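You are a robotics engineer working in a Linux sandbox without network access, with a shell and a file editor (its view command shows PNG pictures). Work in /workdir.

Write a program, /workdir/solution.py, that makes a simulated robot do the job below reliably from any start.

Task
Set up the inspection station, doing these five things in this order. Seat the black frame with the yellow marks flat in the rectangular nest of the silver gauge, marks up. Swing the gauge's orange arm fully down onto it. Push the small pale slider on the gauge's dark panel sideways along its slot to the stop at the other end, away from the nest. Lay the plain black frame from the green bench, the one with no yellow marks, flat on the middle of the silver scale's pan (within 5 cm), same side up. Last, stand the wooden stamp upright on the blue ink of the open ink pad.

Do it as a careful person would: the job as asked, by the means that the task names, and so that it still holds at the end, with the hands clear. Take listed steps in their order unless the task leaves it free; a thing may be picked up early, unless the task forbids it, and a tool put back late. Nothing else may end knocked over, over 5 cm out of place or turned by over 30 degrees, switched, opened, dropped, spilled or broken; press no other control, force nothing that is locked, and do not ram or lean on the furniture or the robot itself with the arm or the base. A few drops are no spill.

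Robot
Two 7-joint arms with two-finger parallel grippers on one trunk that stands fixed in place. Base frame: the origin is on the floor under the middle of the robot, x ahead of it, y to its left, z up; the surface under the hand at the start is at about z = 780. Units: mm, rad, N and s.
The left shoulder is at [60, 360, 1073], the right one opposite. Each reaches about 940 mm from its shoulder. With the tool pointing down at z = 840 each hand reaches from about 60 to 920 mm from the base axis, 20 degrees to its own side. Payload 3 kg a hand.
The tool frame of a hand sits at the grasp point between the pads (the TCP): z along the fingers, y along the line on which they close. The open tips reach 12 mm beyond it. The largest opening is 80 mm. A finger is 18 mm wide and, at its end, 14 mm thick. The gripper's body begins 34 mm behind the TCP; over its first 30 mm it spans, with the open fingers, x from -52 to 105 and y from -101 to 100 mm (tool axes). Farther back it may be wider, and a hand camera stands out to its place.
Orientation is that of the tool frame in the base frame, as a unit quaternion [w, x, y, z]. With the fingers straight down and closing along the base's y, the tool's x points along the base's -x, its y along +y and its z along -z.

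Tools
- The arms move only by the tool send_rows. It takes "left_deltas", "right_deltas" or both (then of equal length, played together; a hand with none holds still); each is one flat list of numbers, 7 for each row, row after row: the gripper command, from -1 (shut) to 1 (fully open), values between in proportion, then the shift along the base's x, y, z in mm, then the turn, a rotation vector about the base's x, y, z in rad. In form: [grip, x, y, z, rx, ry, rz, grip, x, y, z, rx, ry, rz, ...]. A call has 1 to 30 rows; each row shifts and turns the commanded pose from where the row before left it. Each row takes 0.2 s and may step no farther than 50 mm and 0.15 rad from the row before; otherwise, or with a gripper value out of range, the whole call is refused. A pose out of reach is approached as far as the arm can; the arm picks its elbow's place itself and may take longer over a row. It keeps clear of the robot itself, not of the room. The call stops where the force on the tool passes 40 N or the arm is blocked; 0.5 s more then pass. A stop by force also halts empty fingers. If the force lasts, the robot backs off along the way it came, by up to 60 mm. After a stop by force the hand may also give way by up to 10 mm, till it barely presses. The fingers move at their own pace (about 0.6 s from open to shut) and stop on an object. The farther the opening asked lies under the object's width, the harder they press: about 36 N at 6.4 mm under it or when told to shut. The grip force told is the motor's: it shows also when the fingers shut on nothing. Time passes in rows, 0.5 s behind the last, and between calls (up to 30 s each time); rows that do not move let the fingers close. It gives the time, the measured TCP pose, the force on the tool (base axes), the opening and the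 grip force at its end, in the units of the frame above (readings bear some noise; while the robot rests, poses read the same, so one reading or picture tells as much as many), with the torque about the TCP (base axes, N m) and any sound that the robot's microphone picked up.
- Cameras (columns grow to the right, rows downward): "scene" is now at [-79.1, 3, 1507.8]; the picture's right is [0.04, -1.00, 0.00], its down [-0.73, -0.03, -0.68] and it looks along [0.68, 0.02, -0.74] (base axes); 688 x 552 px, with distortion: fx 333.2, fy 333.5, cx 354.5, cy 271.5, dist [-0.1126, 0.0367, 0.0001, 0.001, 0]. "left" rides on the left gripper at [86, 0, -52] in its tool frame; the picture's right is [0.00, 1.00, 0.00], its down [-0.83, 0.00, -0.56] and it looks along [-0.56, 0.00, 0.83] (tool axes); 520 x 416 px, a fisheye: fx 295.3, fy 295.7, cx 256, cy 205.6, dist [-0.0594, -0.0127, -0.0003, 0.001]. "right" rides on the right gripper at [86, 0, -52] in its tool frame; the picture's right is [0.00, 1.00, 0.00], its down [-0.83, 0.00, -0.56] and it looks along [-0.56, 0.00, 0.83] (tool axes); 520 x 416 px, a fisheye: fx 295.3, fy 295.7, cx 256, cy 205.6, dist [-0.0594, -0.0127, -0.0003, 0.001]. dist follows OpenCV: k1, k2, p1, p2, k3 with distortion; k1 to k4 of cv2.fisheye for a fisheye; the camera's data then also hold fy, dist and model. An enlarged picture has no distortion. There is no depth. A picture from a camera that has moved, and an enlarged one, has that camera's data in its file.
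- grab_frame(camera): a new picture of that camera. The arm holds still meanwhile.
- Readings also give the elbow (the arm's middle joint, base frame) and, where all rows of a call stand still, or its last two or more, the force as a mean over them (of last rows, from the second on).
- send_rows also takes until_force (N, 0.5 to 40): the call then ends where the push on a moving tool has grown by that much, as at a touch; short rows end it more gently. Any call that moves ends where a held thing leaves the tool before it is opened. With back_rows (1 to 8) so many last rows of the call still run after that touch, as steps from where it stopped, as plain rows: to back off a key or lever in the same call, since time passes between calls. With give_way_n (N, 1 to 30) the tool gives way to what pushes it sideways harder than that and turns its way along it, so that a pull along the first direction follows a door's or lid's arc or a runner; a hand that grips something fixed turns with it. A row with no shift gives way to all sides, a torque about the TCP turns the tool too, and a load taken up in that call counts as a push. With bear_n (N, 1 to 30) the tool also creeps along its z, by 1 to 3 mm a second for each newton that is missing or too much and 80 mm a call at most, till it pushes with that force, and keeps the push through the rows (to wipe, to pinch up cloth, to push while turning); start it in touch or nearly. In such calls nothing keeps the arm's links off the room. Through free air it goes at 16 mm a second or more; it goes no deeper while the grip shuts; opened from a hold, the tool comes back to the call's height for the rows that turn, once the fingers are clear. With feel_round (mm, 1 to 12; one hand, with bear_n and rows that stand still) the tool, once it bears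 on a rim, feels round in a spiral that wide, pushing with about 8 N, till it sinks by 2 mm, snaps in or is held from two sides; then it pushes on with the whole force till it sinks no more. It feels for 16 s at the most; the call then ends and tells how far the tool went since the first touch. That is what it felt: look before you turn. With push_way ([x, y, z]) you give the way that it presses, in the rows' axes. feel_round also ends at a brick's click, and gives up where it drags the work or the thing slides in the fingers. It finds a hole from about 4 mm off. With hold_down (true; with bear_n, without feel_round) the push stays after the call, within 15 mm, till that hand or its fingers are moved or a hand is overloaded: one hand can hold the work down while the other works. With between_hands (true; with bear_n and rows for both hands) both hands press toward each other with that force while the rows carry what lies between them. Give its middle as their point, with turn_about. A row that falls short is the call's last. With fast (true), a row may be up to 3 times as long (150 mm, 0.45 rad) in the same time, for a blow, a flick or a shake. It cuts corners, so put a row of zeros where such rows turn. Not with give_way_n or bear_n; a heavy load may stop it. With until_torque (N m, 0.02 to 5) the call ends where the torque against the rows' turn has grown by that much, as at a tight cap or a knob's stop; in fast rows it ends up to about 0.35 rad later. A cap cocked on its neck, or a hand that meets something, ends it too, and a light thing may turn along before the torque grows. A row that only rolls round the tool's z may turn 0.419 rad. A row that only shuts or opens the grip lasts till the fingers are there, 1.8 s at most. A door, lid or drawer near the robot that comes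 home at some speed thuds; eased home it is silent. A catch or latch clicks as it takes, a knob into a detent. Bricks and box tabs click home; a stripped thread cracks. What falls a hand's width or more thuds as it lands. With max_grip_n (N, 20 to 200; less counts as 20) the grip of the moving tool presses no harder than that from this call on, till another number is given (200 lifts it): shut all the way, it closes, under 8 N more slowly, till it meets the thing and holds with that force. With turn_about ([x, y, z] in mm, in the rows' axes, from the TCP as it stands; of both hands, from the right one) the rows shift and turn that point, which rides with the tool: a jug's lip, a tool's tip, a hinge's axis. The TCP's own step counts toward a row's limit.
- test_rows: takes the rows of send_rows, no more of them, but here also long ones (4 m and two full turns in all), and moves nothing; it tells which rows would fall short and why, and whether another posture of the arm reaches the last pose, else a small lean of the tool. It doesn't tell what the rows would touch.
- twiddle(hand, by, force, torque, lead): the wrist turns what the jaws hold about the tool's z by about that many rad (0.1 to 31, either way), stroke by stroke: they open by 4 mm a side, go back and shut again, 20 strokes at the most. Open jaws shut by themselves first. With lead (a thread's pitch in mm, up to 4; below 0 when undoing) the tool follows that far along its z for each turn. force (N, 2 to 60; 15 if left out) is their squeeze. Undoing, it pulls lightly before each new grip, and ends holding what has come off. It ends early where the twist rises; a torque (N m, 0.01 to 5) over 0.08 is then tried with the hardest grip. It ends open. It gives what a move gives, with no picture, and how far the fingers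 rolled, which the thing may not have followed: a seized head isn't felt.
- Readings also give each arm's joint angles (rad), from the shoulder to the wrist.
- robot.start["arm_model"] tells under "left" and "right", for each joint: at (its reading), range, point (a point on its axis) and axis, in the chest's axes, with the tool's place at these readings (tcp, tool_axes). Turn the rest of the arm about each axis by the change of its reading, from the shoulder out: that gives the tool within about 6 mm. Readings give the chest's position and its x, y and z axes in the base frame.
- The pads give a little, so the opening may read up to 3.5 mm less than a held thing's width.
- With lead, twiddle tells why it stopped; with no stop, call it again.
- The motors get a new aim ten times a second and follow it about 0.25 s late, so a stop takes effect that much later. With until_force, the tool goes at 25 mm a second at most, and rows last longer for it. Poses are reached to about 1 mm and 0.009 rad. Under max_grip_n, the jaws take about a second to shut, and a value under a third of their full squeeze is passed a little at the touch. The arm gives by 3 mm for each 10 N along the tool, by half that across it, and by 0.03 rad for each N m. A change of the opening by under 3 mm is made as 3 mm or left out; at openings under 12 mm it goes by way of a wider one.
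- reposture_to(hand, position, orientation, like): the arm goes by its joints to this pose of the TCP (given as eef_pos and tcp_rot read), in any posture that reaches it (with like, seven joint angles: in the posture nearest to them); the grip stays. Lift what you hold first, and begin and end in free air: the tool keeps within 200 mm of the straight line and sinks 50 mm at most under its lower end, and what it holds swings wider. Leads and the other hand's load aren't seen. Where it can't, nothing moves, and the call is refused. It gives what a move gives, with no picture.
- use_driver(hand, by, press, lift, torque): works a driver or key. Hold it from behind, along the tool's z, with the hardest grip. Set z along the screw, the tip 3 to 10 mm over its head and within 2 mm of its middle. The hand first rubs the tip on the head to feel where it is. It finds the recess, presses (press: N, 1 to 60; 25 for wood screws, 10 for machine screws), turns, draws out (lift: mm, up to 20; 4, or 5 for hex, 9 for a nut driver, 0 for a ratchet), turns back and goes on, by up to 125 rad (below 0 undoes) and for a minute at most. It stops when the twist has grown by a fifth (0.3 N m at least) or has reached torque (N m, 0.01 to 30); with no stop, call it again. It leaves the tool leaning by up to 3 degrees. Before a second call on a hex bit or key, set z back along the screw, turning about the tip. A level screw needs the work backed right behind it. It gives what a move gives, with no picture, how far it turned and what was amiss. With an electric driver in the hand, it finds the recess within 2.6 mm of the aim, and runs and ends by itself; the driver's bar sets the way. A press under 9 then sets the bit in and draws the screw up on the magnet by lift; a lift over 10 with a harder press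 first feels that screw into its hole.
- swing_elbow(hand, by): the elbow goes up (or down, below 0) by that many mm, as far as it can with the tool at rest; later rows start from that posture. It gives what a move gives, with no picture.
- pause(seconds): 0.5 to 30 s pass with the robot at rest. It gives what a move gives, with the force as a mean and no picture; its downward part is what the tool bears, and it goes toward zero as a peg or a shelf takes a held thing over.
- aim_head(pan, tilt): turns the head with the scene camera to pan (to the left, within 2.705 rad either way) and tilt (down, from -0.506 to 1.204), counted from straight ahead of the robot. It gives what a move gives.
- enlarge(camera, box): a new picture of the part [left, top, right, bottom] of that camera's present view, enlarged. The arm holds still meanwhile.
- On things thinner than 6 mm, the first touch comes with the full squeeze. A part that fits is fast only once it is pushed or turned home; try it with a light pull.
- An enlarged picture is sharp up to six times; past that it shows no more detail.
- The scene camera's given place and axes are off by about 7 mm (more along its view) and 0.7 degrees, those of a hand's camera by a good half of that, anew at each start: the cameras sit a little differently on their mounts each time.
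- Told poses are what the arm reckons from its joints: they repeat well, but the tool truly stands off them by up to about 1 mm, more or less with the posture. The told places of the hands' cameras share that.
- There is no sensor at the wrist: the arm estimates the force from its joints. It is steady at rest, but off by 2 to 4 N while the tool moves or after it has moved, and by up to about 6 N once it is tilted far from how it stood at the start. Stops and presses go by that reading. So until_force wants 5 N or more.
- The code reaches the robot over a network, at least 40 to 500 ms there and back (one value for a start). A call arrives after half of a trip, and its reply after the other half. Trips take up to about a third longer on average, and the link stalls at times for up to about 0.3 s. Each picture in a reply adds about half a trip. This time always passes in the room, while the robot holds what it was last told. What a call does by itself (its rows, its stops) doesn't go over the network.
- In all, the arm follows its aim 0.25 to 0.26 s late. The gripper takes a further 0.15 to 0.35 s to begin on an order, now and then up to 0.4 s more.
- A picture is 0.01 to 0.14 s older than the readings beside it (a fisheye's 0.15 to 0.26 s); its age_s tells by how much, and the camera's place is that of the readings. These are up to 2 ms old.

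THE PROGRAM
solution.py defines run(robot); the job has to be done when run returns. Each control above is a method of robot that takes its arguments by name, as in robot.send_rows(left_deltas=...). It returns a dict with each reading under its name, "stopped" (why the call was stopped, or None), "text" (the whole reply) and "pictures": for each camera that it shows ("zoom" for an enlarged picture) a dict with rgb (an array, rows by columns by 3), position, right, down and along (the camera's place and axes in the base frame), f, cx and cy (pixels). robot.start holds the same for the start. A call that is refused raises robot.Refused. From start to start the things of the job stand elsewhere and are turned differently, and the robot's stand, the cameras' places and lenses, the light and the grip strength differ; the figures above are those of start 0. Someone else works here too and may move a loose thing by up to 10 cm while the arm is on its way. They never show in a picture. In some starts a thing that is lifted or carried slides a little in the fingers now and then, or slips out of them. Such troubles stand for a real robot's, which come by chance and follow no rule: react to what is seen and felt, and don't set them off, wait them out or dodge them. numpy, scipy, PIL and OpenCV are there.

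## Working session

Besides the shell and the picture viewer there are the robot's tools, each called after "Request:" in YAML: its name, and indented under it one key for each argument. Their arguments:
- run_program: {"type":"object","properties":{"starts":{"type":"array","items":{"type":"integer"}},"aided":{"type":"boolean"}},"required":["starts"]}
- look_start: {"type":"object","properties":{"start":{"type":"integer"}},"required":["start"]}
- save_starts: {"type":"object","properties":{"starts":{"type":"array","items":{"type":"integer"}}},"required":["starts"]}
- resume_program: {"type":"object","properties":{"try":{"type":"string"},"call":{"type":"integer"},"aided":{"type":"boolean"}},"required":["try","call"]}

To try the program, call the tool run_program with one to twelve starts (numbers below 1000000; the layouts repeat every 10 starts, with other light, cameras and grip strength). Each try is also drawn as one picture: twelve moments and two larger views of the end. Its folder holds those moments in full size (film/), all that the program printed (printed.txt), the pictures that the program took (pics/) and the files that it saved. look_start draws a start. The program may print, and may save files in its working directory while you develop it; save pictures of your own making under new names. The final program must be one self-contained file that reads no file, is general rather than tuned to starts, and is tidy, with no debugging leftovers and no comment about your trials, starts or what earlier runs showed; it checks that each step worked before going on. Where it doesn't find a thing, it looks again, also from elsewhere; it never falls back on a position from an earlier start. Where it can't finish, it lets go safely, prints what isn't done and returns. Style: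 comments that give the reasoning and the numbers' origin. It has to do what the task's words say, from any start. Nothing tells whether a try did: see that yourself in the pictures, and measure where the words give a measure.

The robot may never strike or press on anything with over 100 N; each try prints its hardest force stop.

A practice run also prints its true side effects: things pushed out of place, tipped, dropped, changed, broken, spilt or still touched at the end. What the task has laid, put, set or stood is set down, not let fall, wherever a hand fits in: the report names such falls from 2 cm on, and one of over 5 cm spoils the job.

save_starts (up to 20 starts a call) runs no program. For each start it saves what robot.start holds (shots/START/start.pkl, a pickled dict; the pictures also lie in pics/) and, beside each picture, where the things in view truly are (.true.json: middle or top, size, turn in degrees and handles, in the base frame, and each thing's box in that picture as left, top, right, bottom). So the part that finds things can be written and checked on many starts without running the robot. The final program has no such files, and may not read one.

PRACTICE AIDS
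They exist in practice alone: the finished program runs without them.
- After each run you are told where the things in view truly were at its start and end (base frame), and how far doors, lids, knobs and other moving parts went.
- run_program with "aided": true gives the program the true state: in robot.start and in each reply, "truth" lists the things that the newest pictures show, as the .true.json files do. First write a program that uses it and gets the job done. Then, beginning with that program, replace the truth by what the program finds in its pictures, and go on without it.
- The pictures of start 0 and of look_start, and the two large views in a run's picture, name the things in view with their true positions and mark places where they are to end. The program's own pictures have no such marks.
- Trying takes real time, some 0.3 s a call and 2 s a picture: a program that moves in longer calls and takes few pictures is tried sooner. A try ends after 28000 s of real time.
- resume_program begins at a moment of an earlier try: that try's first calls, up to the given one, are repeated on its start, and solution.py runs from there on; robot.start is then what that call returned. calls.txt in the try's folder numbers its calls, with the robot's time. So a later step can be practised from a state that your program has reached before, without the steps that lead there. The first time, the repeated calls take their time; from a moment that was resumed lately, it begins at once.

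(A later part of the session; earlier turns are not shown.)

Request:
run_program:
  starts: [10,11,12,13,14,15,16,17,18,19]
  aided: true

```text
start 10: the program ran to its end; ended at 354 s after 141 calls; force stops 0; side effects: none; picture: runs/013_start10/film.png
truly, at the start (base frame, mm): yellow-marked master frame middle [565.0, 70.0, 798.0], turned 162.0 degrees; gauge nest top [785.0, 92.0, 792.0], turned -90.0 degrees; gauge arm middle [922.0, 85.0, 935.0], turned to 85.0 degrees (shut 0.0, open 108.0); gauge switch middle [760.0, -62.0, 833.0], slid to 0.0 (shut 0.0, open 18.0); plastic frame middle [332.0, -229.0, 798.0], turned -39.0 degrees; kitchen scale pan top [838.0, -270.0, 798.0], turned -90.0 degrees; rubber stamp middle [260.0, -40.0, 819.0], turned 94.0 degrees; ink pad top [253.0, 65.0, 794.0], turned 7.0 degrees; blue wiping cloth middle [565.0, -320.0, 783.0], its own corners [[501.0, -263.0, 781.0], [500.0, -269.0, 783.0], [503.0, -269.0, 784.0], [506.0, -264.0, 786.0]], 27% lying open; plastic offcut middle [500.0, -169.0, 783.0], turned -87.0 degrees; plastic offcut middle [549.0, -145.0, 783.0], turned -23.0 degrees; plastic offcut middle [510.0, -109.0, 783.0], turned -63.0 degrees; plastic offcut middle [587.0, 251.0, 787.0], turned -69.0 degrees; plastic offcut middle [569.0, 223.0, 787.0], turned -83.0 degrees; plastic offcut middle [589.0, -119.0, 783.0], turned -39.0 degrees; count key middle [487.0, -509.0, 824.0], slid to -0.0 (shut 0.0, open 5.0)
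truly, at the end (base frame, mm): yellow-marked master frame middle [785.0, 93.0, 810.0], turned -90.0 degrees; gauge nest top [785.0, 92.0, 792.0], turned -90.0 degrees; gauge arm middle [837.0, 85.0, 851.0], turned to -0.2 degrees (shut 0.0, open 108.0); gauge switch middle [760.0, -80.0, 833.0], slid to 18.0 (shut 0.0, open 18.0); plastic frame middle [840.0, -270.0, 816.0], turned -90.0 degrees; kitchen scale pan top [838.0, -270.0, 798.0], turned -90.0 degrees; rubber stamp middle [254.0, 65.0, 833.0], turned -173.0 degrees; ink pad top [253.0, 65.0, 794.0], turned 7.0 degrees; count key middle [487.0, -509.0, 824.0], slid to -0.0 (shut 0.0, open 5.0); zero key middle [487.0, -534.0, 824.0], slid to -0.0 (shut 0.0, open 5.0); hand brush middle [520.0, -810.0, 919.0], turned -87.0 degrees; black nipper handle middle [556.0, 393.0, 785.0], turned to 20.0 degrees (shut 0.0, open 20.0)
truly, parts that move: gauge arm turns from 0 (shut) to 108 (open) degrees: 85 at the start, -0.2 to 85 on the way, -0.2 at the end; gauge switch slides from 0 (shut) to 18 (open) mm: 0 at the start, 0 to 18 on the way, 18 at the end; count key slides from 0 (shut) to 5 (open) mm: -0 at the start, -0 to -0 on the way, -0 at the end; kitchen scale tare button slides from 0 (shut) to 2 (open) mm: -0 at the start, -0 to -0 on the way, -0 at the end; black nipper handle turns from 0 (shut) to 20 (open) degrees: 20 at the start, 20 to 20 on the way, 20 at the end; zero key slides from 0 (shut) to 5 (open) mm: -0 at the start, -0 to -0 on the way, -0 at the end; small spray bottle trigger turns from 0 (shut) to 20 (open) degrees: -0 at the start, -0 to -0 on the way, -0 at the end; top drawer slides from 0 (shut) to 380 (open) mm: 0 at the start, 0 to 0 on the way, 0 at the end
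The inspection station is set up.

start 11: the program ran to its end; ended at 343 s after 145 calls; force stops 0; side effects: none; picture: runs/013_start11/film.png
truly, at the start (base frame, mm): yellow-marked master frame middle [581.0, -131.0, 798.0], turned -179.0 degrees; gauge nest top [785.0, -108.0, 792.0], turned -90.0 degrees; gauge arm middle [922.0, -115.0, 935.0], turned to 85.0 degrees (shut 0.0, open 108.0); gauge switch middle [760.0, -262.0, 833.0], slid to 0.0 (shut 0.0, open 18.0); plastic frame middle [315.0, -483.0, 798.0], turned -15.0 degrees; kitchen scale pan top [838.0, -470.0, 798.0], turned -90.0 degrees; rubber stamp middle [449.0, -333.0, 819.0], turned 95.0 degrees; ink pad top [382.0, 0.0, 794.0], turned 8.0 degrees; offcut tin middle [550.0, 35.0, 797.0], turned -87.0 degrees; ink pad middle [377.0, 36.0, 788.0], turned 8.0 degrees; sprue nippers middle [563.0, 152.0, 785.0], turned 6.0 degrees; black nipper handle middle [556.0, 193.0, 785.0], turned to 20.0 degrees (shut 0.0, open 20.0); plastic offcut middle [500.0, -369.0, 783.0], turned -87.0 degrees; plastic offcut middle [510.0, -309.0, 783.0], turned -63.0 degrees
truly, at the end (base frame, mm): yellow-marked master frame middle [785.0, -109.0, 810.0], turned -90.0 degrees; gauge nest top [785.0, -108.0, 792.0], turned -90.0 degrees; gauge arm middle [837.0, -115.0, 851.0], turned to -0.2 degrees (shut 0.0, open 108.0); gauge switch middle [760.0, -280.0, 833.0], slid to 18.0 (shut 0.0, open 18.0); plastic frame middle [839.0, -469.0, 816.0], turned -90.0 degrees; kitchen scale pan top [838.0, -470.0, 798.0], turned -90.0 degrees; rubber stamp middle [382.0, -1.0, 833.0], turned -172.0 degrees; ink pad top [382.0, 0.0, 794.0], turned 8.0 degrees; stretch film roll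 middle [580.0, 760.0, 905.0], turned -90.0 degrees; count key middle [487.0, -709.0, 824.0], slid to -0.0 (shut 0.0, open 5.0); blue wiping cloth middle [565.0, -520.0, 783.0], its own corners [[501.0, -463.0, 781.0], [500.0, -469.0, 783.0], [503.0, -469.0, 784.0], [506.0, -464.0, 786.0]], 27% lying open; zero key middle [487.0, -734.0, 824.0], slid to -0.0 (shut 0.0, open 5.0); plastic offcut middle [500.0, -369.0, 783.0], turned -87.0 degrees
truly, parts that move: gauge arm turns from 0 (shut) to 108 (open) degrees: 85 at the start, -0.2 to 85 on the way, -0.2 at the end; gauge switch slides from 0 (shut) to 18 (open) mm: 0 at the start, 0 to 18 on the way, 18 at the end; black nipper handle turns from 0 (shut) to 20 (open) degrees: 20 at the start, 20 to 20 on the way, 20 at the end; count key slides from 0 (shut) to 5 (open) mm: -0 at the start, -0 to -0 on the way, -0 at the end; zero key slides from 0 (shut) to 5 (open) mm: -0 at the start, -0 to -0 on the way, -0 at the end; kitchen scale tare button slides from 0 (shut) to 2 (open) mm: -0 at the start, -0 to -0 on the way, -0 at the end; small spray bottle trigger turns from 0 (shut) to 20 (open) degrees: -0 at the start, -0 to -0 on the way, -0 at the end; top drawer slides from 0 (shut) to 380 (open) mm: 0 at the start, 0 to 0 on the way, 0 at the end
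Trouble: the right hand lost its hold.
The inspection station is set up.

start 12: the program ran to its end; ended at 389 s after 139 calls; force stops 0; side effects: none; picture: runs/013_start12/film.png
truly, at the start (base frame, mm): yellow-marked master frame middle [513.0, 37.0, 798.0], turned 168.0 degrees; gauge nest top [785.0, 92.0, 792.0], turned -90.0 degrees; gauge arm middle [922.0, 85.0, 935.0], turned to 85.0 degrees (shut 0.0, open 108.0); gauge switch middle [760.0, -62.0, 833.0], slid to 0.0 (shut 0.0, open 18.0); plastic frame middle [294.0, -235.0, 798.0], turned -120.0 degrees; kitchen scale pan top [838.0, -270.0, 798.0], turned -90.0 degrees; rubber stamp middle [310.0, 12.0, 819.0], turned -149.0 degrees; ink pad top [323.0, 369.0, 794.0], turned 165.0 degrees; offcut tin middle [550.0, 235.0, 797.0], turned -87.0 degrees; plastic offcut middle [587.0, 251.0, 787.0], turned -69.0 degrees; plastic offcut middle [551.0, 251.0, 787.0], turned -85.0 degrees; plastic offcut middle [569.0, 223.0, 787.0], turned -83.0 degrees; plastic offcut middle [515.0, 251.0, 787.0], turned -102.0 degrees; plastic offcut middle [533.0, 223.0, 787.0], turned -85.0 degrees; sprue nippers middle [563.0, 351.0, 785.0], turned 6.0 degrees; black nipper handle middle [556.0, 393.0, 785.0], turned to 20.0 degrees (shut 0.0, open 20.0)
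truly, at the end (base frame, mm): yellow-marked master frame middle [785.0, 91.0, 810.0], turned -90.0 degrees; gauge nest top [785.0, 92.0, 792.0], turned -90.0 degrees; gauge arm middle [837.0, 85.0, 851.0], turned to -0.2 degrees (shut 0.0, open 108.0); gauge switch middle [760.0, -80.0, 833.0], slid to 18.0 (shut 0.0, open 18.0); plastic frame middle [838.0, -270.0, 816.0], turned -90.0 degrees; kitchen scale pan top [838.0, -270.0, 798.0], turned -90.0 degrees; rubber stamp middle [323.0, 370.0, 833.0], turned -15.0 degrees; ink pad top [323.0, 369.0, 794.0], turned 165.0 degrees; count key middle [487.0, -509.0, 824.0], slid to -0.0 (shut 0.0, open 5.0); zero key middle [487.0, -534.0, 824.0], slid to -0.0 (shut 0.0, open 5.0); hand brush middle [520.0, -810.0, 919.0], turned -87.0 degrees; black nipper handle middle [556.0, 393.0, 785.0], turned to 20.0 degrees (shut 0.0, open 20.0)
truly, parts that move: gauge arm turns from 0 (shut) to 108 (open) degrees: 85 at the start, -0.2 to 85 on the way, -0.2 at the end; gauge switch slides from 0 (shut) to 18 (open) mm: 0 at the start, 0 to 18 on the way, 18 at the end; black nipper handle turns from 0 (shut) to 20 (open) degrees: 20 at the start, 20 to 20 on the way, 20 at the end; kitchen scale tare button slides from 0 (shut) to 2 (open) mm: -0 at the start, -0 to -0 on the way, -0 at the end; count key slides from 0 (shut) to 5 (open) mm: -0 at the start, -0 to -0 on the way, -0 at the end; zero key slides from 0 (shut) to 5 (open) mm: -0 at the start, -0 to -0 on the way, -0 at the end; small spray bottle trigger turns from 0 (shut) to 20 (open) degrees: -0 at the start, -0 to -0 on the way, -0 at the end; top drawer slides from 0 (shut) to 380 (open) mm: 0 at the start, 0 to 0 on the way, 0 at the end
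The inspection station is set up.

start 13: the program ran to its end; ended at 322 s after 130 calls; force stops 0; side effects: none; picture: runs/013_start13/film.png
truly, at the start (base frame, mm): yellow-marked master frame middle [456.0, -184.0, 798.0], turned 9.0 degrees; gauge nest top [785.0, -108.0, 792.0], turned -90.0 degrees; gauge arm middle [922.0, -115.0, 935.0], turned to 85.0 degrees (shut 0.0, open 108.0); gauge switch middle [760.0, -262.0, 833.0], slid to 0.0 (shut 0.0, open 18.0); plastic frame middle [376.0, -503.0, 798.0], turned -5.0 degrees; kitchen scale pan top [838.0, -470.0, 798.0], turned -90.0 degrees; rubber stamp middle [282.0, -218.0, 819.0], turned 44.0 degrees; ink pad top [293.0, 87.0, 794.0], turned -62.0 degrees; plastic offcut middle [500.0, -369.0, 783.0], turned -87.0 degrees; plastic offcut middle [510.0, -309.0, 783.0], turned -63.0 degrees; blue wiping cloth middle [565.0, -520.0, 783.0], its own corners [[501.0, -463.0, 781.0], [500.0, -469.0, 783.0], [503.0, -469.0, 784.0], [506.0, -464.0, 786.0]], 27% lying open; kitchen scale tare button middle [707.0, -544.0, 799.0], slid to -0.0 (shut 0.0, open 2.0); count key middle [487.0, -709.0, 824.0], slid to -0.0 (shut 0.0, open 5.0); offcut tin middle [550.0, 35.0, 797.0], turned -87.0 degrees; plastic offcut middle [551.0, 51.0, 787.0], turned -85.0 degrees; plastic offcut middle [587.0, 51.0, 787.0], turned -69.0 degrees
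truly, at the end (base frame, mm): yellow-marked master frame middle [785.0, -106.0, 810.0], turned -90.0 degrees; gauge nest top [785.0, -108.0, 792.0], turned -90.0 degrees; gauge arm middle [837.0, -115.0, 851.0], turned to -0.2 degrees (shut 0.0, open 108.0); gauge switch middle [760.0, -280.0, 833.0], slid to 18.0 (shut 0.0, open 18.0); plastic frame middle [838.0, -468.0, 816.0], turned -90.0 degrees; kitchen scale pan top [838.0, -470.0, 798.0], turned -90.0 degrees; rubber stamp middle [293.0, 86.0, 833.0], turned 119.0 degrees; ink pad top [293.0, 87.0, 794.0], turned -62.0 degrees; stretch film roll middle [580.0, 760.0, 905.0], turned -90.0 degrees; count key middle [487.0, -709.0, 824.0], slid to -0.0 (shut 0.0, open 5.0); blue wiping cloth middle [565.0, -520.0, 783.0], its own corners [[501.0, -463.0, 781.0], [500.0, -469.0, 783.0], [503.0, -469.0, 784.0], [506.0, -464.0, 786.0]], 27% lying open; zero key middle [487.0, -734.0, 824.0], slid to -0.0 (shut 0.0, open 5.0); plastic offcut middle [500.0, -369.0, 783.0], turned -87.0 degrees
truly, parts that move: gauge arm turns from 0 (shut) to 108 (open) degrees: 85 at the start, -0.2 to 85 on the way, -0.2 at the end; gauge switch slides from 0 (shut) to 18 (open) mm: 0 at the start, 0 to 18 on the way, 18 at the end; kitchen scale tare button slides from 0 (shut) to 2 (open) mm: -0 at the start, -0 to -0 on the way, -0 at the end; count key slides from 0 (shut) to 5 (open) mm: -0 at the start, -0 to -0 on the way, -0 at the end; zero key slides from 0 (shut) to 5 (open) mm: -0 at the start, -0 to -0 on the way, -0 at the end; top drawer slides from 0 (shut) to 380 (open) mm: 0 at the start, 0 to 0 on the way, 0 at the end; middle drawer slides from 0 (shut) to 380 (open) mm: 0 at the start, 0 to 0 on the way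, 0 at the end; black nipper handle turns from 0 (shut) to 20 (open) degrees: 20 at the start, 20 to 20 on the way, 20 at the end
The inspection station is set up.

start 14: the program ran to its end; ended at 339 s after 141 calls; force stops 0; side effects: none; picture: runs/013_start14/film.png
truly, at the start (base frame, mm): yellow-marked master frame middle [521.0, -144.0, 798.0], turned -167.0 degrees; gauge nest top [785.0, -108.0, 792.0], turned -90.0 degrees; gauge arm middle [922.0, -115.0, 935.0], turned to 85.0 degrees (shut 0.0, open 108.0); gauge switch middle [760.0, -262.0, 833.0], slid to 0.0 (shut 0.0, open 18.0); plastic frame middle [337.0, -371.0, 798.0], turned -150.0 degrees; kitchen scale pan top [838.0, -470.0, 798.0], turned -90.0 degrees; rubber stamp middle [285.0, 3.0, 819.0], turned 122.0 degrees; ink pad top [257.0, 236.0, 794.0], turned 171.0 degrees; plastic offcut middle [500.0, -369.0, 783.0], turned -87.0 degrees; plastic offcut middle [549.0, -345.0, 783.0], turned -23.0 degrees; plastic offcut middle [510.0, -309.0, 783.0], turned -63.0 degrees; sprue nippers middle [563.0, 152.0, 785.0], turned 6.0 degrees; blue wiping cloth middle [565.0, -520.0, 783.0], its own corners [[501.0, -463.0, 781.0], [500.0, -469.0, 783.0], [503.0, -469.0, 784.0], [506.0, -464.0, 786.0]], 27% lying open; black nipper handle middle [556.0, 193.0, 785.0], turned to 20.0 degrees (shut 0.0, open 20.0); offcut tin middle [550.0, 35.0, 797.0], turned -87.0 degrees; plastic offcut middle [515.0, 51.0, 787.0], turned -102.0 degrees
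truly, at the end (base frame, mm): yellow-marked master frame middle [786.0, -108.0, 810.0], turned -90.0 degrees; gauge nest top [785.0, -108.0, 792.0], turned -90.0 degrees; gauge arm middle [837.0, -115.0, 851.0], turned to -0.2 degrees (shut 0.0, open 108.0); gauge switch middle [760.0, -280.0, 833.0], slid to 18.0 (shut 0.0, open 18.0); plastic frame middle [838.0, -469.0, 816.0], turned -90.0 degrees; kitchen scale pan top [838.0, -470.0, 798.0], turned -90.0 degrees; rubber stamp middle [256.0, 235.0, 833.0], turned 171.0 degrees; ink pad top [257.0, 236.0, 794.0], turned 171.0 degrees; stretch film roll middle [580.0, 760.0, 905.0], turned -90.0 degrees; count key middle [487.0, -709.0, 824.0], slid to -0.0 (shut 0.0, open 5.0); blue wiping cloth middle [565.0, -520.0, 783.0], its own corners [[501.0, -463.0, 781.0], [500.0, -469.0, 783.0], [503.0, -469.0, 784.0], [506.0, -464.0, 786.0]], 27% lying open; zero key middle [487.0, -734.0, 824.0], slid to -0.0 (shut 0.0, open 5.0)
truly, parts that move: gauge arm turns from 0 (shut) to 108 (open) degrees: 85 at the start, -0.2 to 85 on the way, -0.2 at the end; gauge switch slides from 0 (shut) to 18 (open) mm: 0 at the start, 0 to 18 on the way, 18 at the end; black nipper handle turns from 0 (shut) to 20 (open) degrees: 20 at the start, 20 to 20 on the way, 20 at the end; kitchen scale tare button slides from 0 (shut) to 2 (open) mm: -0 at the start, -0 to -0 on the way, -0 at the end; count key slides from 0 (shut) to 5 (open) mm: -0 at the start, -0 to -0 on the way, -0 at the end; zero key slides from 0 (shut) to 5 (open) mm: -0 at the start, -0 to -0 on the way, -0 at the end; small spray bottle trigger turns from 0 (shut) to 20 (open) degrees: -0 at the start, -0 to -0 on the way, -0 at the end; top drawer slides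 from 0 (shut) to 380 (open) mm: 0 at the start, 0 to 0 on the way, 0 at the end
The inspection station is set up.

start 15: the program ran to its end; ended at 380 s after 150 calls; force stops 0; side effects: none; picture: runs/013_start15/film.png
truly, at the start (base frame, mm): yellow-marked master frame middle [567.0, 24.0, 798.0], turned 13.0 degrees; gauge nest top [785.0, 92.0, 792.0], turned -90.0 degrees; gauge arm middle [922.0, 85.0, 935.0], turned to 85.0 degrees (shut 0.0, open 108.0); gauge switch middle [760.0, -62.0, 833.0], slid to 0.0 (shut 0.0, open 18.0); plastic frame middle [301.0, -321.0, 798.0], turned 19.0 degrees; kitchen scale pan top [838.0, -270.0, 798.0], turned -90.0 degrees; rubber stamp middle [398.0, -124.0, 819.0], turned 87.0 degrees; ink pad top [350.0, 387.0, 794.0], turned 87.0 degrees; offcut tin middle [550.0, 235.0, 797.0], turned -87.0 degrees; plastic offcut middle [533.0, 223.0, 787.0], turned -85.0 degrees; plastic offcut middle [551.0, 251.0, 787.0], turned -85.0 degrees; plastic offcut middle [515.0, 251.0, 787.0], turned -102.0 degrees; plastic offcut middle [587.0, 251.0, 787.0], turned -69.0 degrees; kitchen scale tare button middle [707.0, -345.0, 799.0], slid to -0.0 (shut 0.0, open 2.0); small spray bottle trigger middle [900.0, -491.0, 960.0], turned to -0.0 degrees (shut 0.0, open 20.0); plastic offcut middle [589.0, -119.0, 783.0], turned -39.0 degrees
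truly, at the end (base frame, mm): yellow-marked master frame middle [786.0, 92.0, 810.0], turned -90.0 degrees; gauge nest top [785.0, 92.0, 792.0], turned -90.0 degrees; gauge arm middle [837.0, 85.0, 851.0], turned to -0.2 degrees (shut 0.0, open 108.0); gauge switch middle [760.0, -80.0, 833.0], slid to 18.0 (shut 0.0, open 18.0); plastic frame middle [838.0, -269.0, 816.0], turned -90.0 degrees; kitchen scale pan top [838.0, -270.0, 798.0], turned -90.0 degrees; rubber stamp middle [350.0, 387.0, 833.0], turned 87.0 degrees; ink pad top [350.0, 387.0, 794.0], turned 87.0 degrees; count key middle [487.0, -509.0, 824.0], slid to -0.0 (shut 0.0, open 5.0); zero key middle [487.0, -534.0, 824.0], slid to -0.0 (shut 0.0, open 5.0); hand brush middle [520.0, -810.0, 919.0], turned -87.0 degrees; black nipper handle middle [556.0, 393.0, 785.0], turned to 20.0 degrees (shut 0.0, open 20.0)
truly, parts that move: gauge arm turns from 0 (shut) to 108 (open) degrees: 85 at the start, -0.2 to 85 on the way, -0.2 at the end; gauge switch slides from 0 (shut) to 18 (open) mm: 0 at the start, 0 to 18 on the way, 18 at the end; kitchen scale tare button slides from 0 (shut) to 2 (open) mm: -0 at the start, -0 to -0 on the way, -0 at the end; small spray bottle trigger turns from 0 (shut) to 20 (open) degrees: -0 at the start, -0 to -0 on the way, -0 at the end; black nipper handle turns from 0 (shut) to 20 (open) degrees: 20 at the start, 20 to 20 on the way, 20 at the end; count key slides from 0 (shut) to 5 (open) mm: -0 at the start, -0 to -0 on the way, -0 at the end; zero key slides from 0 (shut) to 5 (open) mm: -0 at the start, -0 to -0 on the way, -0 at the end; top drawer slides from 0 (shut) to 380 (open) mm: 0 at the start, 0 to 0 on the way, 0 at the end
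Trouble: the marked frame may have moved.
The inspection station is set up.

start 16: the program ran to its end; ended at 356 s after 138 calls; force stops 0; side effects: none; picture: runs/013_start16/film.png
truly, at the start (base frame, mm): yellow-marked master frame middle [436.0, 61.0, 798.0], turned 91.0 degrees; gauge nest top [785.0, 92.0, 792.0], turned -90.0 degrees; gauge arm middle [922.0, 85.0, 935.0], turned to 85.0 degrees (shut 0.0, open 108.0); gauge switch middle [760.0, -62.0, 833.0], slid to 0.0 (shut 0.0, open 18.0); plastic frame middle [295.0, -274.0, 798.0], turned 55.0 degrees; kitchen scale pan top [838.0, -270.0, 798.0], turned -90.0 degrees; rubber stamp middle [345.0, 211.0, 819.0], turned -118.0 degrees; ink pad top [374.0, 393.0, 794.0], turned 98.0 degrees; plastic offcut middle [515.0, 251.0, 787.0], turned -102.0 degrees; offcut tin middle [550.0, 235.0, 797.0], turned -87.0 degrees; sprue nippers middle [563.0, 351.0, 785.0], turned 6.0 degrees; black nipper handle middle [556.0, 393.0, 785.0], turned to 20.0 degrees (shut 0.0, open 20.0); plastic offcut middle [500.0, -169.0, 783.0], turned -87.0 degrees; blue wiping cloth middle [565.0, -320.0, 783.0], its own corners [[501.0, -263.0, 781.0], [500.0, -269.0, 783.0], [503.0, -269.0, 784.0], [506.0, -264.0, 786.0]], 27% lying open; ink pad middle [338.0, 388.0, 788.0], turned 98.0 degrees; plastic offcut middle [510.0, -109.0, 783.0], turned -63.0 degrees
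truly, at the end (base frame, mm): yellow-marked master frame middle [785.0, 92.0, 810.0], turned -90.0 degrees; gauge nest top [785.0, 92.0, 792.0], turned -90.0 degrees; gauge arm middle [837.0, 85.0, 851.0], turned to -0.2 degrees (shut 0.0, open 108.0); gauge switch middle [760.0, -80.0, 833.0], slid to 18.0 (shut 0.0, open 18.0); plastic frame middle [838.0, -271.0, 816.0], turned -90.0 degrees; kitchen scale pan top [838.0, -270.0, 798.0], turned -90.0 degrees; rubber stamp middle [374.0, 393.0, 833.0], turned -81.0 degrees; ink pad top [374.0, 393.0, 794.0], turned 98.0 degrees; count key middle [487.0, -509.0, 824.0], slid to -0.0 (shut 0.0, open 5.0); hand brush middle [520.0, -810.0, 919.0], turned -87.0 degrees; black nipper handle middle [556.0, 393.0, 785.0], turned to 20.0 degrees (shut 0.0, open 20.0); ink pad middle [338.0, 388.0, 788.0], turned 98.0 degrees
truly, parts that move: gauge arm turns from 0 (shut) to 108 (open) degrees: 85 at the start, -0.2 to 85 on the way, -0.2 at the end; gauge switch slides from 0 (shut) to 18 (open) mm: 0 at the start, 0 to 18 on the way, 18 at the end; black nipper handle turns from 0 (shut) to 20 (open) degrees: 20 at the start, 20 to 20 on the way, 20 at the end; count key slides from 0 (shut) to 5 (open) mm: -0 at the start, -0 to -0 on the way, -0 at the end; zero key slides from 0 (shut) to 5 (open) mm: -0 at the start, -0 to -0 on the way, -0 at the end; kitchen scale tare button slides from 0 (shut) to 2 (open) mm: -0 at the start, -0 to -0 on the way, -0 at the end; small spray bottle trigger turns from 0 (shut) to 20 (open) degrees: -0 at the start, -0 to -0 on the way, -0 at the end; top drawer slides from 0 (shut) to 380 (open) mm: 0 at the start, 0 to 0 on the way, 0 at the end
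The inspection station is set up.

start 17: the program ran to its end; ended at 325 s after 129 calls; force stops 0; side effects: none; picture: runs/013_start17/film.png
truly, at the start (base frame, mm): yellow-marked master frame middle [415.0, -296.0, 798.0], turned -92.0 degrees; gauge nest top [785.0, -158.0, 792.0], turned -90.0 degrees; gauge arm middle [922.0, -165.0, 935.0], turned to 85.0 degrees (shut 0.0, open 108.0); gauge switch middle [760.0, -312.0, 833.0], slid to 0.0 (shut 0.0, open 18.0); plastic frame middle [395.0, -535.0, 798.0], turned -179.0 degrees; kitchen scale pan top [838.0, -520.0, 798.0], turned -90.0 degrees; rubber stamp middle [270.0, -202.0, 819.0], turned 49.0 degrees; ink pad top [387.0, -76.0, 794.0], turned -13.0 degrees; offcut tin middle [550.0, -15.0, 797.0], turned -87.0 degrees; plastic offcut middle [500.0, -419.0, 783.0], turned -87.0 degrees; sprue nippers middle [563.0, 102.0, 785.0], turned 6.0 degrees; ink pad middle [395.0, -41.0, 788.0], turned -13.0 degrees; plastic offcut middle [510.0, -359.0, 783.0], turned -63.0 degrees; plastic offcut middle [549.0, -395.0, 783.0], turned -23.0 degrees; black nipper handle middle [556.0, 143.0, 785.0], turned to 20.0 degrees (shut 0.0, open 20.0); blue wiping cloth middle [565.0, -570.0, 783.0], its own corners [[501.0, -513.0, 781.0], [500.0, -519.0, 783.0], [503.0, -519.0, 784.0], [506.0, -514.0, 786.0]], 27% lying open
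truly, at the end (base frame, mm): yellow-marked master frame middle [786.0, -157.0, 810.0], turned -91.0 degrees; gauge nest top [785.0, -158.0, 792.0], turned -90.0 degrees; gauge arm middle [837.0, -165.0, 851.0], turned to -0.2 degrees (shut 0.0, open 108.0); gauge switch middle [760.0, -330.0, 833.0], slid to 18.0 (shut 0.0, open 18.0); plastic frame middle [837.0, -521.0, 816.0], turned -91.0 degrees; kitchen scale pan top [838.0, -520.0, 798.0], turned -90.0 degrees; rubber stamp middle [385.0, -76.0, 833.0], turned -13.0 degrees; ink pad top [387.0, -76.0, 794.0], turned -13.0 degrees; stretch film roll middle [580.0, 710.0, 905.0], turned -90.0 degrees; plastic offcut middle [500.0, -419.0, 783.0], turned -87.0 degrees; blue wiping cloth middle [565.0, -570.0, 783.0], its own corners [[501.0, -513.0, 781.0], [500.0, -519.0, 783.0], [503.0, -519.0, 784.0], [506.0, -514.0, 786.0]], 27% lying open; plastic offcut middle [549.0, -395.0, 783.0], turned -23.0 degrees; emergency stop knob middle [748.0, 575.0, 860.0], slid to 0.0 (shut 0.0, open 7.0); plastic offcut middle [510.0, -359.0, 783.0], turned -63.0 degrees
truly, parts that move: gauge arm turns from 0 (shut) to 108 (open) degrees: 85 at the start, -0.2 to 85 on the way, -0.2 at the end; gauge switch slides from 0 (shut) to 18 (open) mm: 0 at the start, 0 to 18 on the way, 18 at the end; black nipper handle turns from 0 (shut) to 20 (open) degrees: 20 at the start, 20 to 20 on the way, 20 at the end; emergency stop knob slides from 0 (shut) to 7 (open) mm: 0 at the start, 0 to 0 on the way, 0 at the end; top drawer slides from 0 (shut) to 380 (open) mm: 0 at the start, 0 to 0 on the way, 0 at the end; kitchen scale tare button slides from 0 (shut) to 2 (open) mm: -0 at the start, -0 to -0 on the way, -0 at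 the end; small spray bottle trigger turns from 0 (shut) to 20 (open) degrees: -0 at the start, -0 to -0 on the way, -0 at the end; count key slides from 0 (shut) to 5 (open) mm: -0 at the start, -0 to -0 on the way, -0 at the end
The inspection station is set up.

start 18: the program ran to its end; ended at 383 s after 148 calls; force stops 0; side effects: none; picture: runs/013_start18/film.png
truly, at the start (base frame, mm): yellow-marked master frame middle [540.0, 257.0, 798.0], turned -90.0 degrees; gauge nest top [785.0, 292.0, 792.0], turned -90.0 degrees; gauge arm middle [922.0, 285.0, 935.0], turned to 85.0 degrees (shut 0.0, open 108.0); gauge switch middle [760.0, 138.0, 833.0], slid to 0.0 (shut 0.0, open 18.0); plastic frame middle [301.0, -85.0, 798.0], turned 28.0 degrees; kitchen scale pan top [838.0, -70.0, 798.0], turned -90.0 degrees; rubber stamp middle [395.0, 290.0, 819.0], turned -52.0 degrees; ink pad top [290.0, 511.0, 794.0], turned 13.0 degrees; offcut tin middle [550.0, 435.0, 797.0], turned -87.0 degrees; plastic offcut middle [515.0, 451.0, 787.0], turned -102.0 degrees; plastic offcut middle [551.0, 451.0, 787.0], turned -85.0 degrees; plastic offcut middle [587.0, 451.0, 787.0], turned -69.0 degrees; sprue nippers middle [563.0, 551.0, 785.0], turned 6.0 degrees; ink pad middle [282.0, 546.0, 788.0], turned 13.0 degrees; kitchen scale tare button middle [707.0, -145.0, 799.0], slid to -0.0 (shut 0.0, open 2.0); blue wiping cloth middle [565.0, -120.0, 783.0], its own corners [[501.0, -63.0, 781.0], [500.0, -69.0, 783.0], [503.0, -69.0, 784.0], [506.0, -64.0, 786.0]], 27% lying open
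truly, at the end (base frame, mm): yellow-marked master frame middle [787.0, 292.0, 810.0], turned -90.0 degrees; gauge nest top [785.0, 292.0, 792.0], turned -90.0 degrees; gauge arm middle [837.0, 285.0, 851.0], turned to -0.2 degrees (shut 0.0, open 108.0); gauge switch middle [760.0, 120.0, 833.0], slid to 18.0 (shut 0.0, open 18.0); plastic frame middle [837.0, -70.0, 816.0], turned -90.0 degrees; kitchen scale pan top [838.0, -70.0, 798.0], turned -90.0 degrees; rubber stamp middle [290.0, 510.0, 833.0], turned 13.0 degrees; ink pad top [290.0, 511.0, 794.0], turned 13.0 degrees; hand brush middle [520.0, -610.0, 919.0], turned -87.0 degrees; zero key middle [487.0, -334.0, 824.0], slid to -0.0 (shut 0.0, open 5.0); plastic offcut middle [515.0, 451.0, 787.0], turned -102.0 degrees; offcut tin middle [550.0, 435.0, 797.0], turned -87.0 degrees; sprue nippers middle [563.0, 551.0, 785.0], turned 6.0 degrees; plastic offcut middle [551.0, 451.0, 787.0], turned -85.0 degrees; count key middle [487.0, -309.0, 824.0], slid to -0.0 (shut 0.0, open 5.0); plastic offcut middle [533.0, 423.0, 787.0], turned -85.0 degrees
truly, parts that move: gauge arm turns from 0 (shut) to 108 (open) degrees: 85 at the start, -0.2 to 85 on the way, -0.2 at the end; gauge switch slides from 0 (shut) to 18 (open) mm: 0 at the start, 0 to 18 on the way, 18 at the end; kitchen scale tare button slides from 0 (shut) to 2 (open) mm: -0 at the start, -0 to -0 on the way, -0 at the end; black nipper handle turns from 0 (shut) to 20 (open) degrees: 20 at the start, 20 to 20 on the way, 20 at the end; zero key slides from 0 (shut) to 5 (open) mm: -0 at the start, -0 to -0 on the way, -0 at the end; count key slides from 0 (shut) to 5 (open) mm: -0 at the start, -0 to -0 on the way, -0 at the end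; top drawer slides from 0 (shut) to 380 (open) mm: 0 at the start, 0 to 0 on the way, 0 at the end; small spray bottle trigger turns from 0 (shut) to 20 (open) degrees: -0 at the start, -0 to -0 on the way, -0 at the end
Trouble: the marked frame may have moved.
The inspection station is set up.

start 19: the program ran to its end; ended at 349 s after 139 calls; force stops 0; side effects: none; picture: runs/013_start19/film.png
truly, at the start (base frame, mm): yellow-marked master frame middle [553.0, -166.0, 798.0], turned 1.0 degrees; gauge nest top [785.0, -108.0, 792.0], turned -90.0 degrees; gauge arm middle [922.0, -115.0, 935.0], turned to 85.0 degrees (shut 0.0, open 108.0); gauge switch middle [760.0, -262.0, 833.0], slid to 0.0 (shut 0.0, open 18.0); plastic frame middle [344.0, -303.0, 798.0], turned 176.0 degrees; kitchen scale pan top [838.0, -470.0, 798.0], turned -90.0 degrees; rubber stamp middle [296.0, -116.0, 819.0], turned 92.0 degrees; ink pad top [260.0, 238.0, 794.0], turned -121.0 degrees; plastic offcut middle [500.0, -369.0, 783.0], turned -87.0 degrees; plastic offcut middle [549.0, -345.0, 783.0], turned -23.0 degrees; plastic offcut middle [510.0, -309.0, 783.0], turned -63.0 degrees; plastic offcut middle [589.0, -319.0, 783.0], turned -39.0 degrees; plastic offcut middle [587.0, 51.0, 787.0], turned -69.0 degrees; offcut tin middle [550.0, 35.0, 797.0], turned -87.0 degrees; blue wiping cloth middle [565.0, -520.0, 783.0], its own corners [[501.0, -463.0, 781.0], [500.0, -469.0, 783.0], [503.0, -469.0, 784.0], [506.0, -464.0, 786.0]], 27% lying open; plastic offcut middle [551.0, 51.0, 787.0], turned -85.0 degrees
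truly, at the end (base frame, mm): yellow-marked master frame middle [788.0, -107.0, 810.0], turned -90.0 degrees; gauge nest top [785.0, -108.0, 792.0], turned -90.0 degrees; gauge arm middle [837.0, -115.0, 851.0], turned to -0.2 degrees (shut 0.0, open 108.0); gauge switch middle [760.0, -280.0, 833.0], slid to 18.0 (shut 0.0, open 18.0); plastic frame middle [839.0, -475.0, 816.0], turned -90.0 degrees; kitchen scale pan top [838.0, -470.0, 798.0], turned -90.0 degrees; rubber stamp middle [260.0, 238.0, 833.0], turned 59.0 degrees; ink pad top [260.0, 238.0, 794.0], turned -122.0 degrees; stretch film roll middle [580.0, 760.0, 905.0], turned -90.0 degrees; count key middle [487.0, -709.0, 824.0], slid to -0.0 (shut 0.0, open 5.0); blue wiping cloth middle [565.0, -520.0, 783.0], its own corners [[501.0, -463.0, 781.0], [500.0, -469.0, 783.0], [503.0, -469.0, 784.0], [506.0, -464.0, 786.0]], 27% lying open; zero key middle [487.0, -734.0, 824.0], slid to -0.0 (shut 0.0, open 5.0)
truly, parts that move: gauge arm turns from 0 (shut) to 108 (open) degrees: 85 at the start, -0.2 to 85 on the way, -0.2 at the end; gauge switch slides from 0 (shut) to 18 (open) mm: 0 at the start, 0 to 18 on the way, 18 at the end; kitchen scale tare button slides from 0 (shut) to 2 (open) mm: -0 at the start, -0 to -0 on the way, -0 at the end; count key slides from 0 (shut) to 5 (open) mm: -0 at the start, -0 to -0 on the way, -0 at the end; zero key slides from 0 (shut) to 5 (open) mm: -0 at the start, -0 to -0 on the way, -0 at the end; top drawer slides from 0 (shut) to 380 (open) mm: 0 at the start, 0 to 0 on the way, 0 at the end; black nipper handle turns from 0 (shut) to 20 (open) degrees: 20 at the start, 20 to 20 on the way, 20 at the end; small spray bottle trigger turns from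 0 (shut) to 20 (open) degrees: -0 at the start, -0 to -0 on the way, -0 at the end
The inspection station is set up.
```

```bash
cd /workdir; python3 w/sumlog.py 013 3 | cut -c1-330
```

```text
== 013_start10 The inspection station is set up.
   [145s #54]   rows left {'until_force': 10}  the force on the tool changed by as much as was asked [768.7, 84.7, 852.2] F [0.0, -0.1, 2.3] w 21.8 {'heard': 'thud'}
   [220s #81]   measure stamp 0.95 (259.6 -37.9 788.6 94.2 7.0) ERR(0.2 -2.6 8.3 0.2 7.0)
   [286s #110] across plain frame 0.94 free ERR(4.1 2.4 15.7 -0.9 14.6) dev 37.3 now (838.4 -268.9 798.0 -90.6 0.0) ERR(-1.6 1.1 0.0 -0.6 0.0)
    (+2) cal(0.4 0.7 -0.1) | marked 6 L gauge | dev1.1 | lever 84.1 85.0 | lever 0.5 -0.2 | cal(-0.2 0.6 0.1) | slider -0.6 0.0 | slider 18.2 18.0 | dev3.9 | plain 30 R scale | dev37.3 | stamp 4 R pad | dev65.9 | [354s #141] END real 481
== 013_start11 The inspection station is set up.
   [107s #45] across marked frame 0.92 free ERR(2.0 0.2 16.6 -0.3 15.4) dev 38.3 now (784.2 -109.8 792.0 -89.6 0.0) ERR(-0.8 -0.8 0.0 0.4 0.0)
   [196s #73]   measure stamp 1.00 (454.8 -326.5 769.4 93.0 0.4) ERR(6.0 6.6 -10.6 -2.0 0.4)
   [212s #81]   rows right {}  the held thing left the tool [304.6, -556.3, 835.3] F [-0.2, 0.2, -0.7] w 0.0 {}
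    (+4) cal(-0.1 -0.2 0.1) | marked 5 R gauge | dev38.3 | lever 84.7 85.0 | lever -0.2 -0.2 | slider -0.2 0.0 | slider 18.6 18.0 | plain 11 R scale | plain 11 R scale | dev37.7 | stamp 2 R pad | dev59.6 | [343s #145] END real 475
== 013_start12 The inspection station is set up.
   [122s #45] across marked frame 0.91 free ERR(2.2 -0.9 17.6 -0.2 14.7) dev 37.5 now (784.9 90.4 792.0 -90.6 0.0) ERR(-0.1 -0.6 0.0 -0.6 0.0)
   [164s #54]   rows left {'until_force': 10}  the force on the tool changed by as much as was asked [769.0, 84.5, 852.5] F [1.2, -0.9, 1.7] w 22.0 {'heard': 'thud'}
   [248s #81]   measure stamp 0.96 (310.2 13.2 780.0 34.6 0.0) ERR(0.2 1.2 0.0 3.6 0.0)
    (+3) cal(0.2 -0.1) | marked 6 L gauge | dev37.5 | lever 84.4 85.0 | lever 0.6 -0.2 | cal(0.5 0.3 -0.0) | slider -0.6 0.0 | slider 18.3 18.0 | plain 24 R scale | dev38.0 | stamp 19 L pad | dev59.5 | [389s #139] END real 487
== 013_start13 The inspection station is set up.
   [57s #19]   measure stamp 0.88 (280.0 -218.4 780.0 40.6 0.0) ERR(-2.0 -0.4 0.0 -3.4 0.0)
   [114s #45] across marked frame 0.79 free ERR(2.1 -0.4 17.3 0.2 14.5) dev 37.2 now (784.4 -106.4 792.0 -89.8 0.0) ERR(-0.6 -0.4 0.0 0.2 0.0)
   [230s #87]   inhand 0.65 0.65 d (0.2 -0.3 0.4 -0.1 0.3) at (837.2 -469.6 820.1 -89.9 0.1) ERR(0.2 -0.5 0.1 0.1 0.1) w 2.4
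    (+2) cal(0.1 0.5) | marked 6 R gauge | dev37.2 | lever 85.0 85.0 | lever -0.4 -0.2 | slider 0.2 0.0 | slider 18.5 18.0 | plain 6 R scale | dev37.9 | stamp 21 R pad | dev51.6 | [322s #130] END real 432
== 013_start14 The inspection station is set up.
   [101s #45] across marked frame 0.85 free ERR(2.7 -0.1 17.4 -0.7 14.5) dev 38.2 now (785.5 -109.2 792.0 -90.2 0.0) ERR(-0.5 -1.2 0.0 -0.2 0.0)
   [140s #54]   rows right {'until_force': 10}  the force on the tool changed by as much as was asked [769.8, -115.2, 852.5] F [0.3, -1.0, 1.4] w 21.9 {'heard': 'thud'}
   [248s #101] across plain frame 0.94 free ERR(2.2 -0.0 17.4 -0.2 14.5) dev 37.8 now (836.6 -469.8 798.0 -90.1 0.0) ERR(-1.4 -0.8 0.0 -0.1 0.0)
    (+1) cal(-0.5 0.1 0.1) | marked 4 R gauge | dev38.2 | lever 84.9 85.0 | lever -0.2 -0.2 | slider -0.1 0.0 | slider 18.2 18.0 | dev1.2 | plain 20 R scale | dev37.8 | cal(-0.5 0.6) | stamp 18 L pad | dev59.8 | [339s #141] END real 467
== 013_start15 The inspection station is set up.
   [69s #23] pick TROUBLE the marked frame may have moved
   [135s #56] across marked frame 0.90 free ERR(2.4 -1.0 18.0 0.8 14.7) dev 37.9 now (785.9 91.3 792.0 -89.8 0.0) ERR(-0.1 -0.7 0.0 0.2 0.0)
   [306s #118] across plain frame 0.94 free ERR(2.4 0.4 16.3 -0.9 14.3) dev 36.9 now (835.9 -269.9 798.0 -90.5 0.0) ERR(-2.1 -0.9 0.0 -0.5 0.0)
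    (+1) cal(-0.1 0.1 0.2) | marked 6 L gauge | marked 6 L gauge | dev37.9 | lever 84.7 85.0 | lever 0.7 -0.2 | cal(-1.1 -1.1 -0.1) | slider -0.9 0.0 | slider 17.9 18.0 | plain 17 R scale | dev36.9 | stamp 12 L pad | dev58.5 | [380s #150] END real 511
== 013_start16 The inspection station is set up.
   [115s #45] across marked frame 0.89 free ERR(3.0 3.4 17.8 -1.2 14.8) dev 39.7 now (785.2 91.8 792.0 -90.5 0.0) ERR(0.2 -0.2 0.0 -0.5 0.0)
   [155s #54]   rows left {'until_force': 10} None [768.3, 84.4, 852.3] F [2.7, -6.5, 8.6] w 22.0 {'heard': 'thud'}
   [288s #107] across plain frame 0.96 free ERR(3.1 1.4 17.3 -1.0 14.9) dev 38.4 now (837.9 -271.6 798.0 -90.4 0.0) ERR(-0.1 -0.6 0.0 -0.4 0.0)
    (+2) cal(-0.2 0.1 -0.2) | marked 34 L gauge | dev39.7 | lever 84.5 85.0 | lever 0.7 -0.2 | cal(-0.7 -0.1 -0.0) | slider -1.0 0.0 | slider 18.3 18.0 | plain 12 R scale | dev38.4 | stamp 9 L pad | dev61.0 | [356s #138] END real 469
== 013_start17 The inspection station is set up.
   [58s #19]   measure stamp 0.86 (266.9 -198.3 783.9 48.6 6.0) ERR(-0.2 0.8 3.6 -0.4 6.0)
   [113s #44] across marked frame 0.84 free ERR(3.0 0.1 16.7 -0.2 14.8) dev 37.4 now (786.2 -157.6 792.0 -90.7 0.0) ERR(0.2 -0.6 0.0 0.3 0.0)
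   [255s #98] across plain frame 0.93 free ERR(3.2 0.3 17.9 -0.0 14.3) dev 37.6 now (837.1 -521.1 798.0 -91.0 0.0) ERR(0.1 -0.1 0.0 0.0 0.0)
    (+1) cal(0.5 0.1 -0.3) | marked 22 R gauge | dev37.4 | lever 85.2 85.0 | lever 0.0 -0.2 | slider 0.0 0.0 | slider 18.4 18.0 | plain 4 R scale | dev37.6 | stamp 19 R pad | dev60.8 | [325s #129] END real 437
== 013_start18 The inspection station is set up.
   [67s #23] pick TROUBLE the marked frame may have moved
   [309s #117] across plain frame 0.96 free ERR(3.9 0.7 17.0 -0.6 14.6) dev 38.0 now (837.0 -70.3 798.0 -90.1 0.0) ERR(0.0 -0.3 0.0 -0.1 0.0)
   [348s #134]   inhand 0.99 0.99 d (-0.4 -5.7 -1.9 -0.3 4.9) at (289.1 515.9 838.6 -167.6 4.7) ERR(-0.5 0.7 0.4 0.4 -0.3) w 29.7
    (+3) cal(-0.7 0.7 0.3) | marked 13 L gauge | marked 13 L gauge | dev1.2 | lever 84.6 85.0 | lever 0.6 -0.2 | slider 0.2 0.0 | slider 18.0 18.0 | cal(-0.1 0.4 -0.0) | plain 8 R scale | dev38.0 | stamp 11 L pad | dev63.9 | [383s #148] END real 486
== 013_start19 The inspection station is set up.
   [110s #45] across marked frame 0.80 free ERR(5.4 0.0 16.7 -0.1 15.2) dev 37.5 now (791.0 -107.1 792.0 -90.0 0.0) ERR(3.0 -0.1 0.0 -0.0 0.0)
   [150s #54]   rows right {'until_force': 10}  the force on the tool changed by as much as was asked [772.2, -114.4, 854.1] F [1.0, 0.5, 4.0] w 22.0 {'heard': 'thud'}
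   [250s #99] across plain frame 0.94 free ERR(4.1 0.1 18.3 -0.5 14.6) dev 38.0 now (840.9 -474.7 798.0 -90.4 0.0) ERR(1.9 0.3 0.0 -0.4 0.0)
    (+2) cal(2.4 0.9) | marked 6 R gauge | dev37.5 | lever 84.8 85.0 | lever -0.7 -0.2 | slider 0.1 0.0 | slider 18.5 18.0 | plain 17 R scale | dev38.0 | cal(1.2 0.3 0.3) | stamp 20 L pad | dev60.8 | [349s #139] END real 446
```

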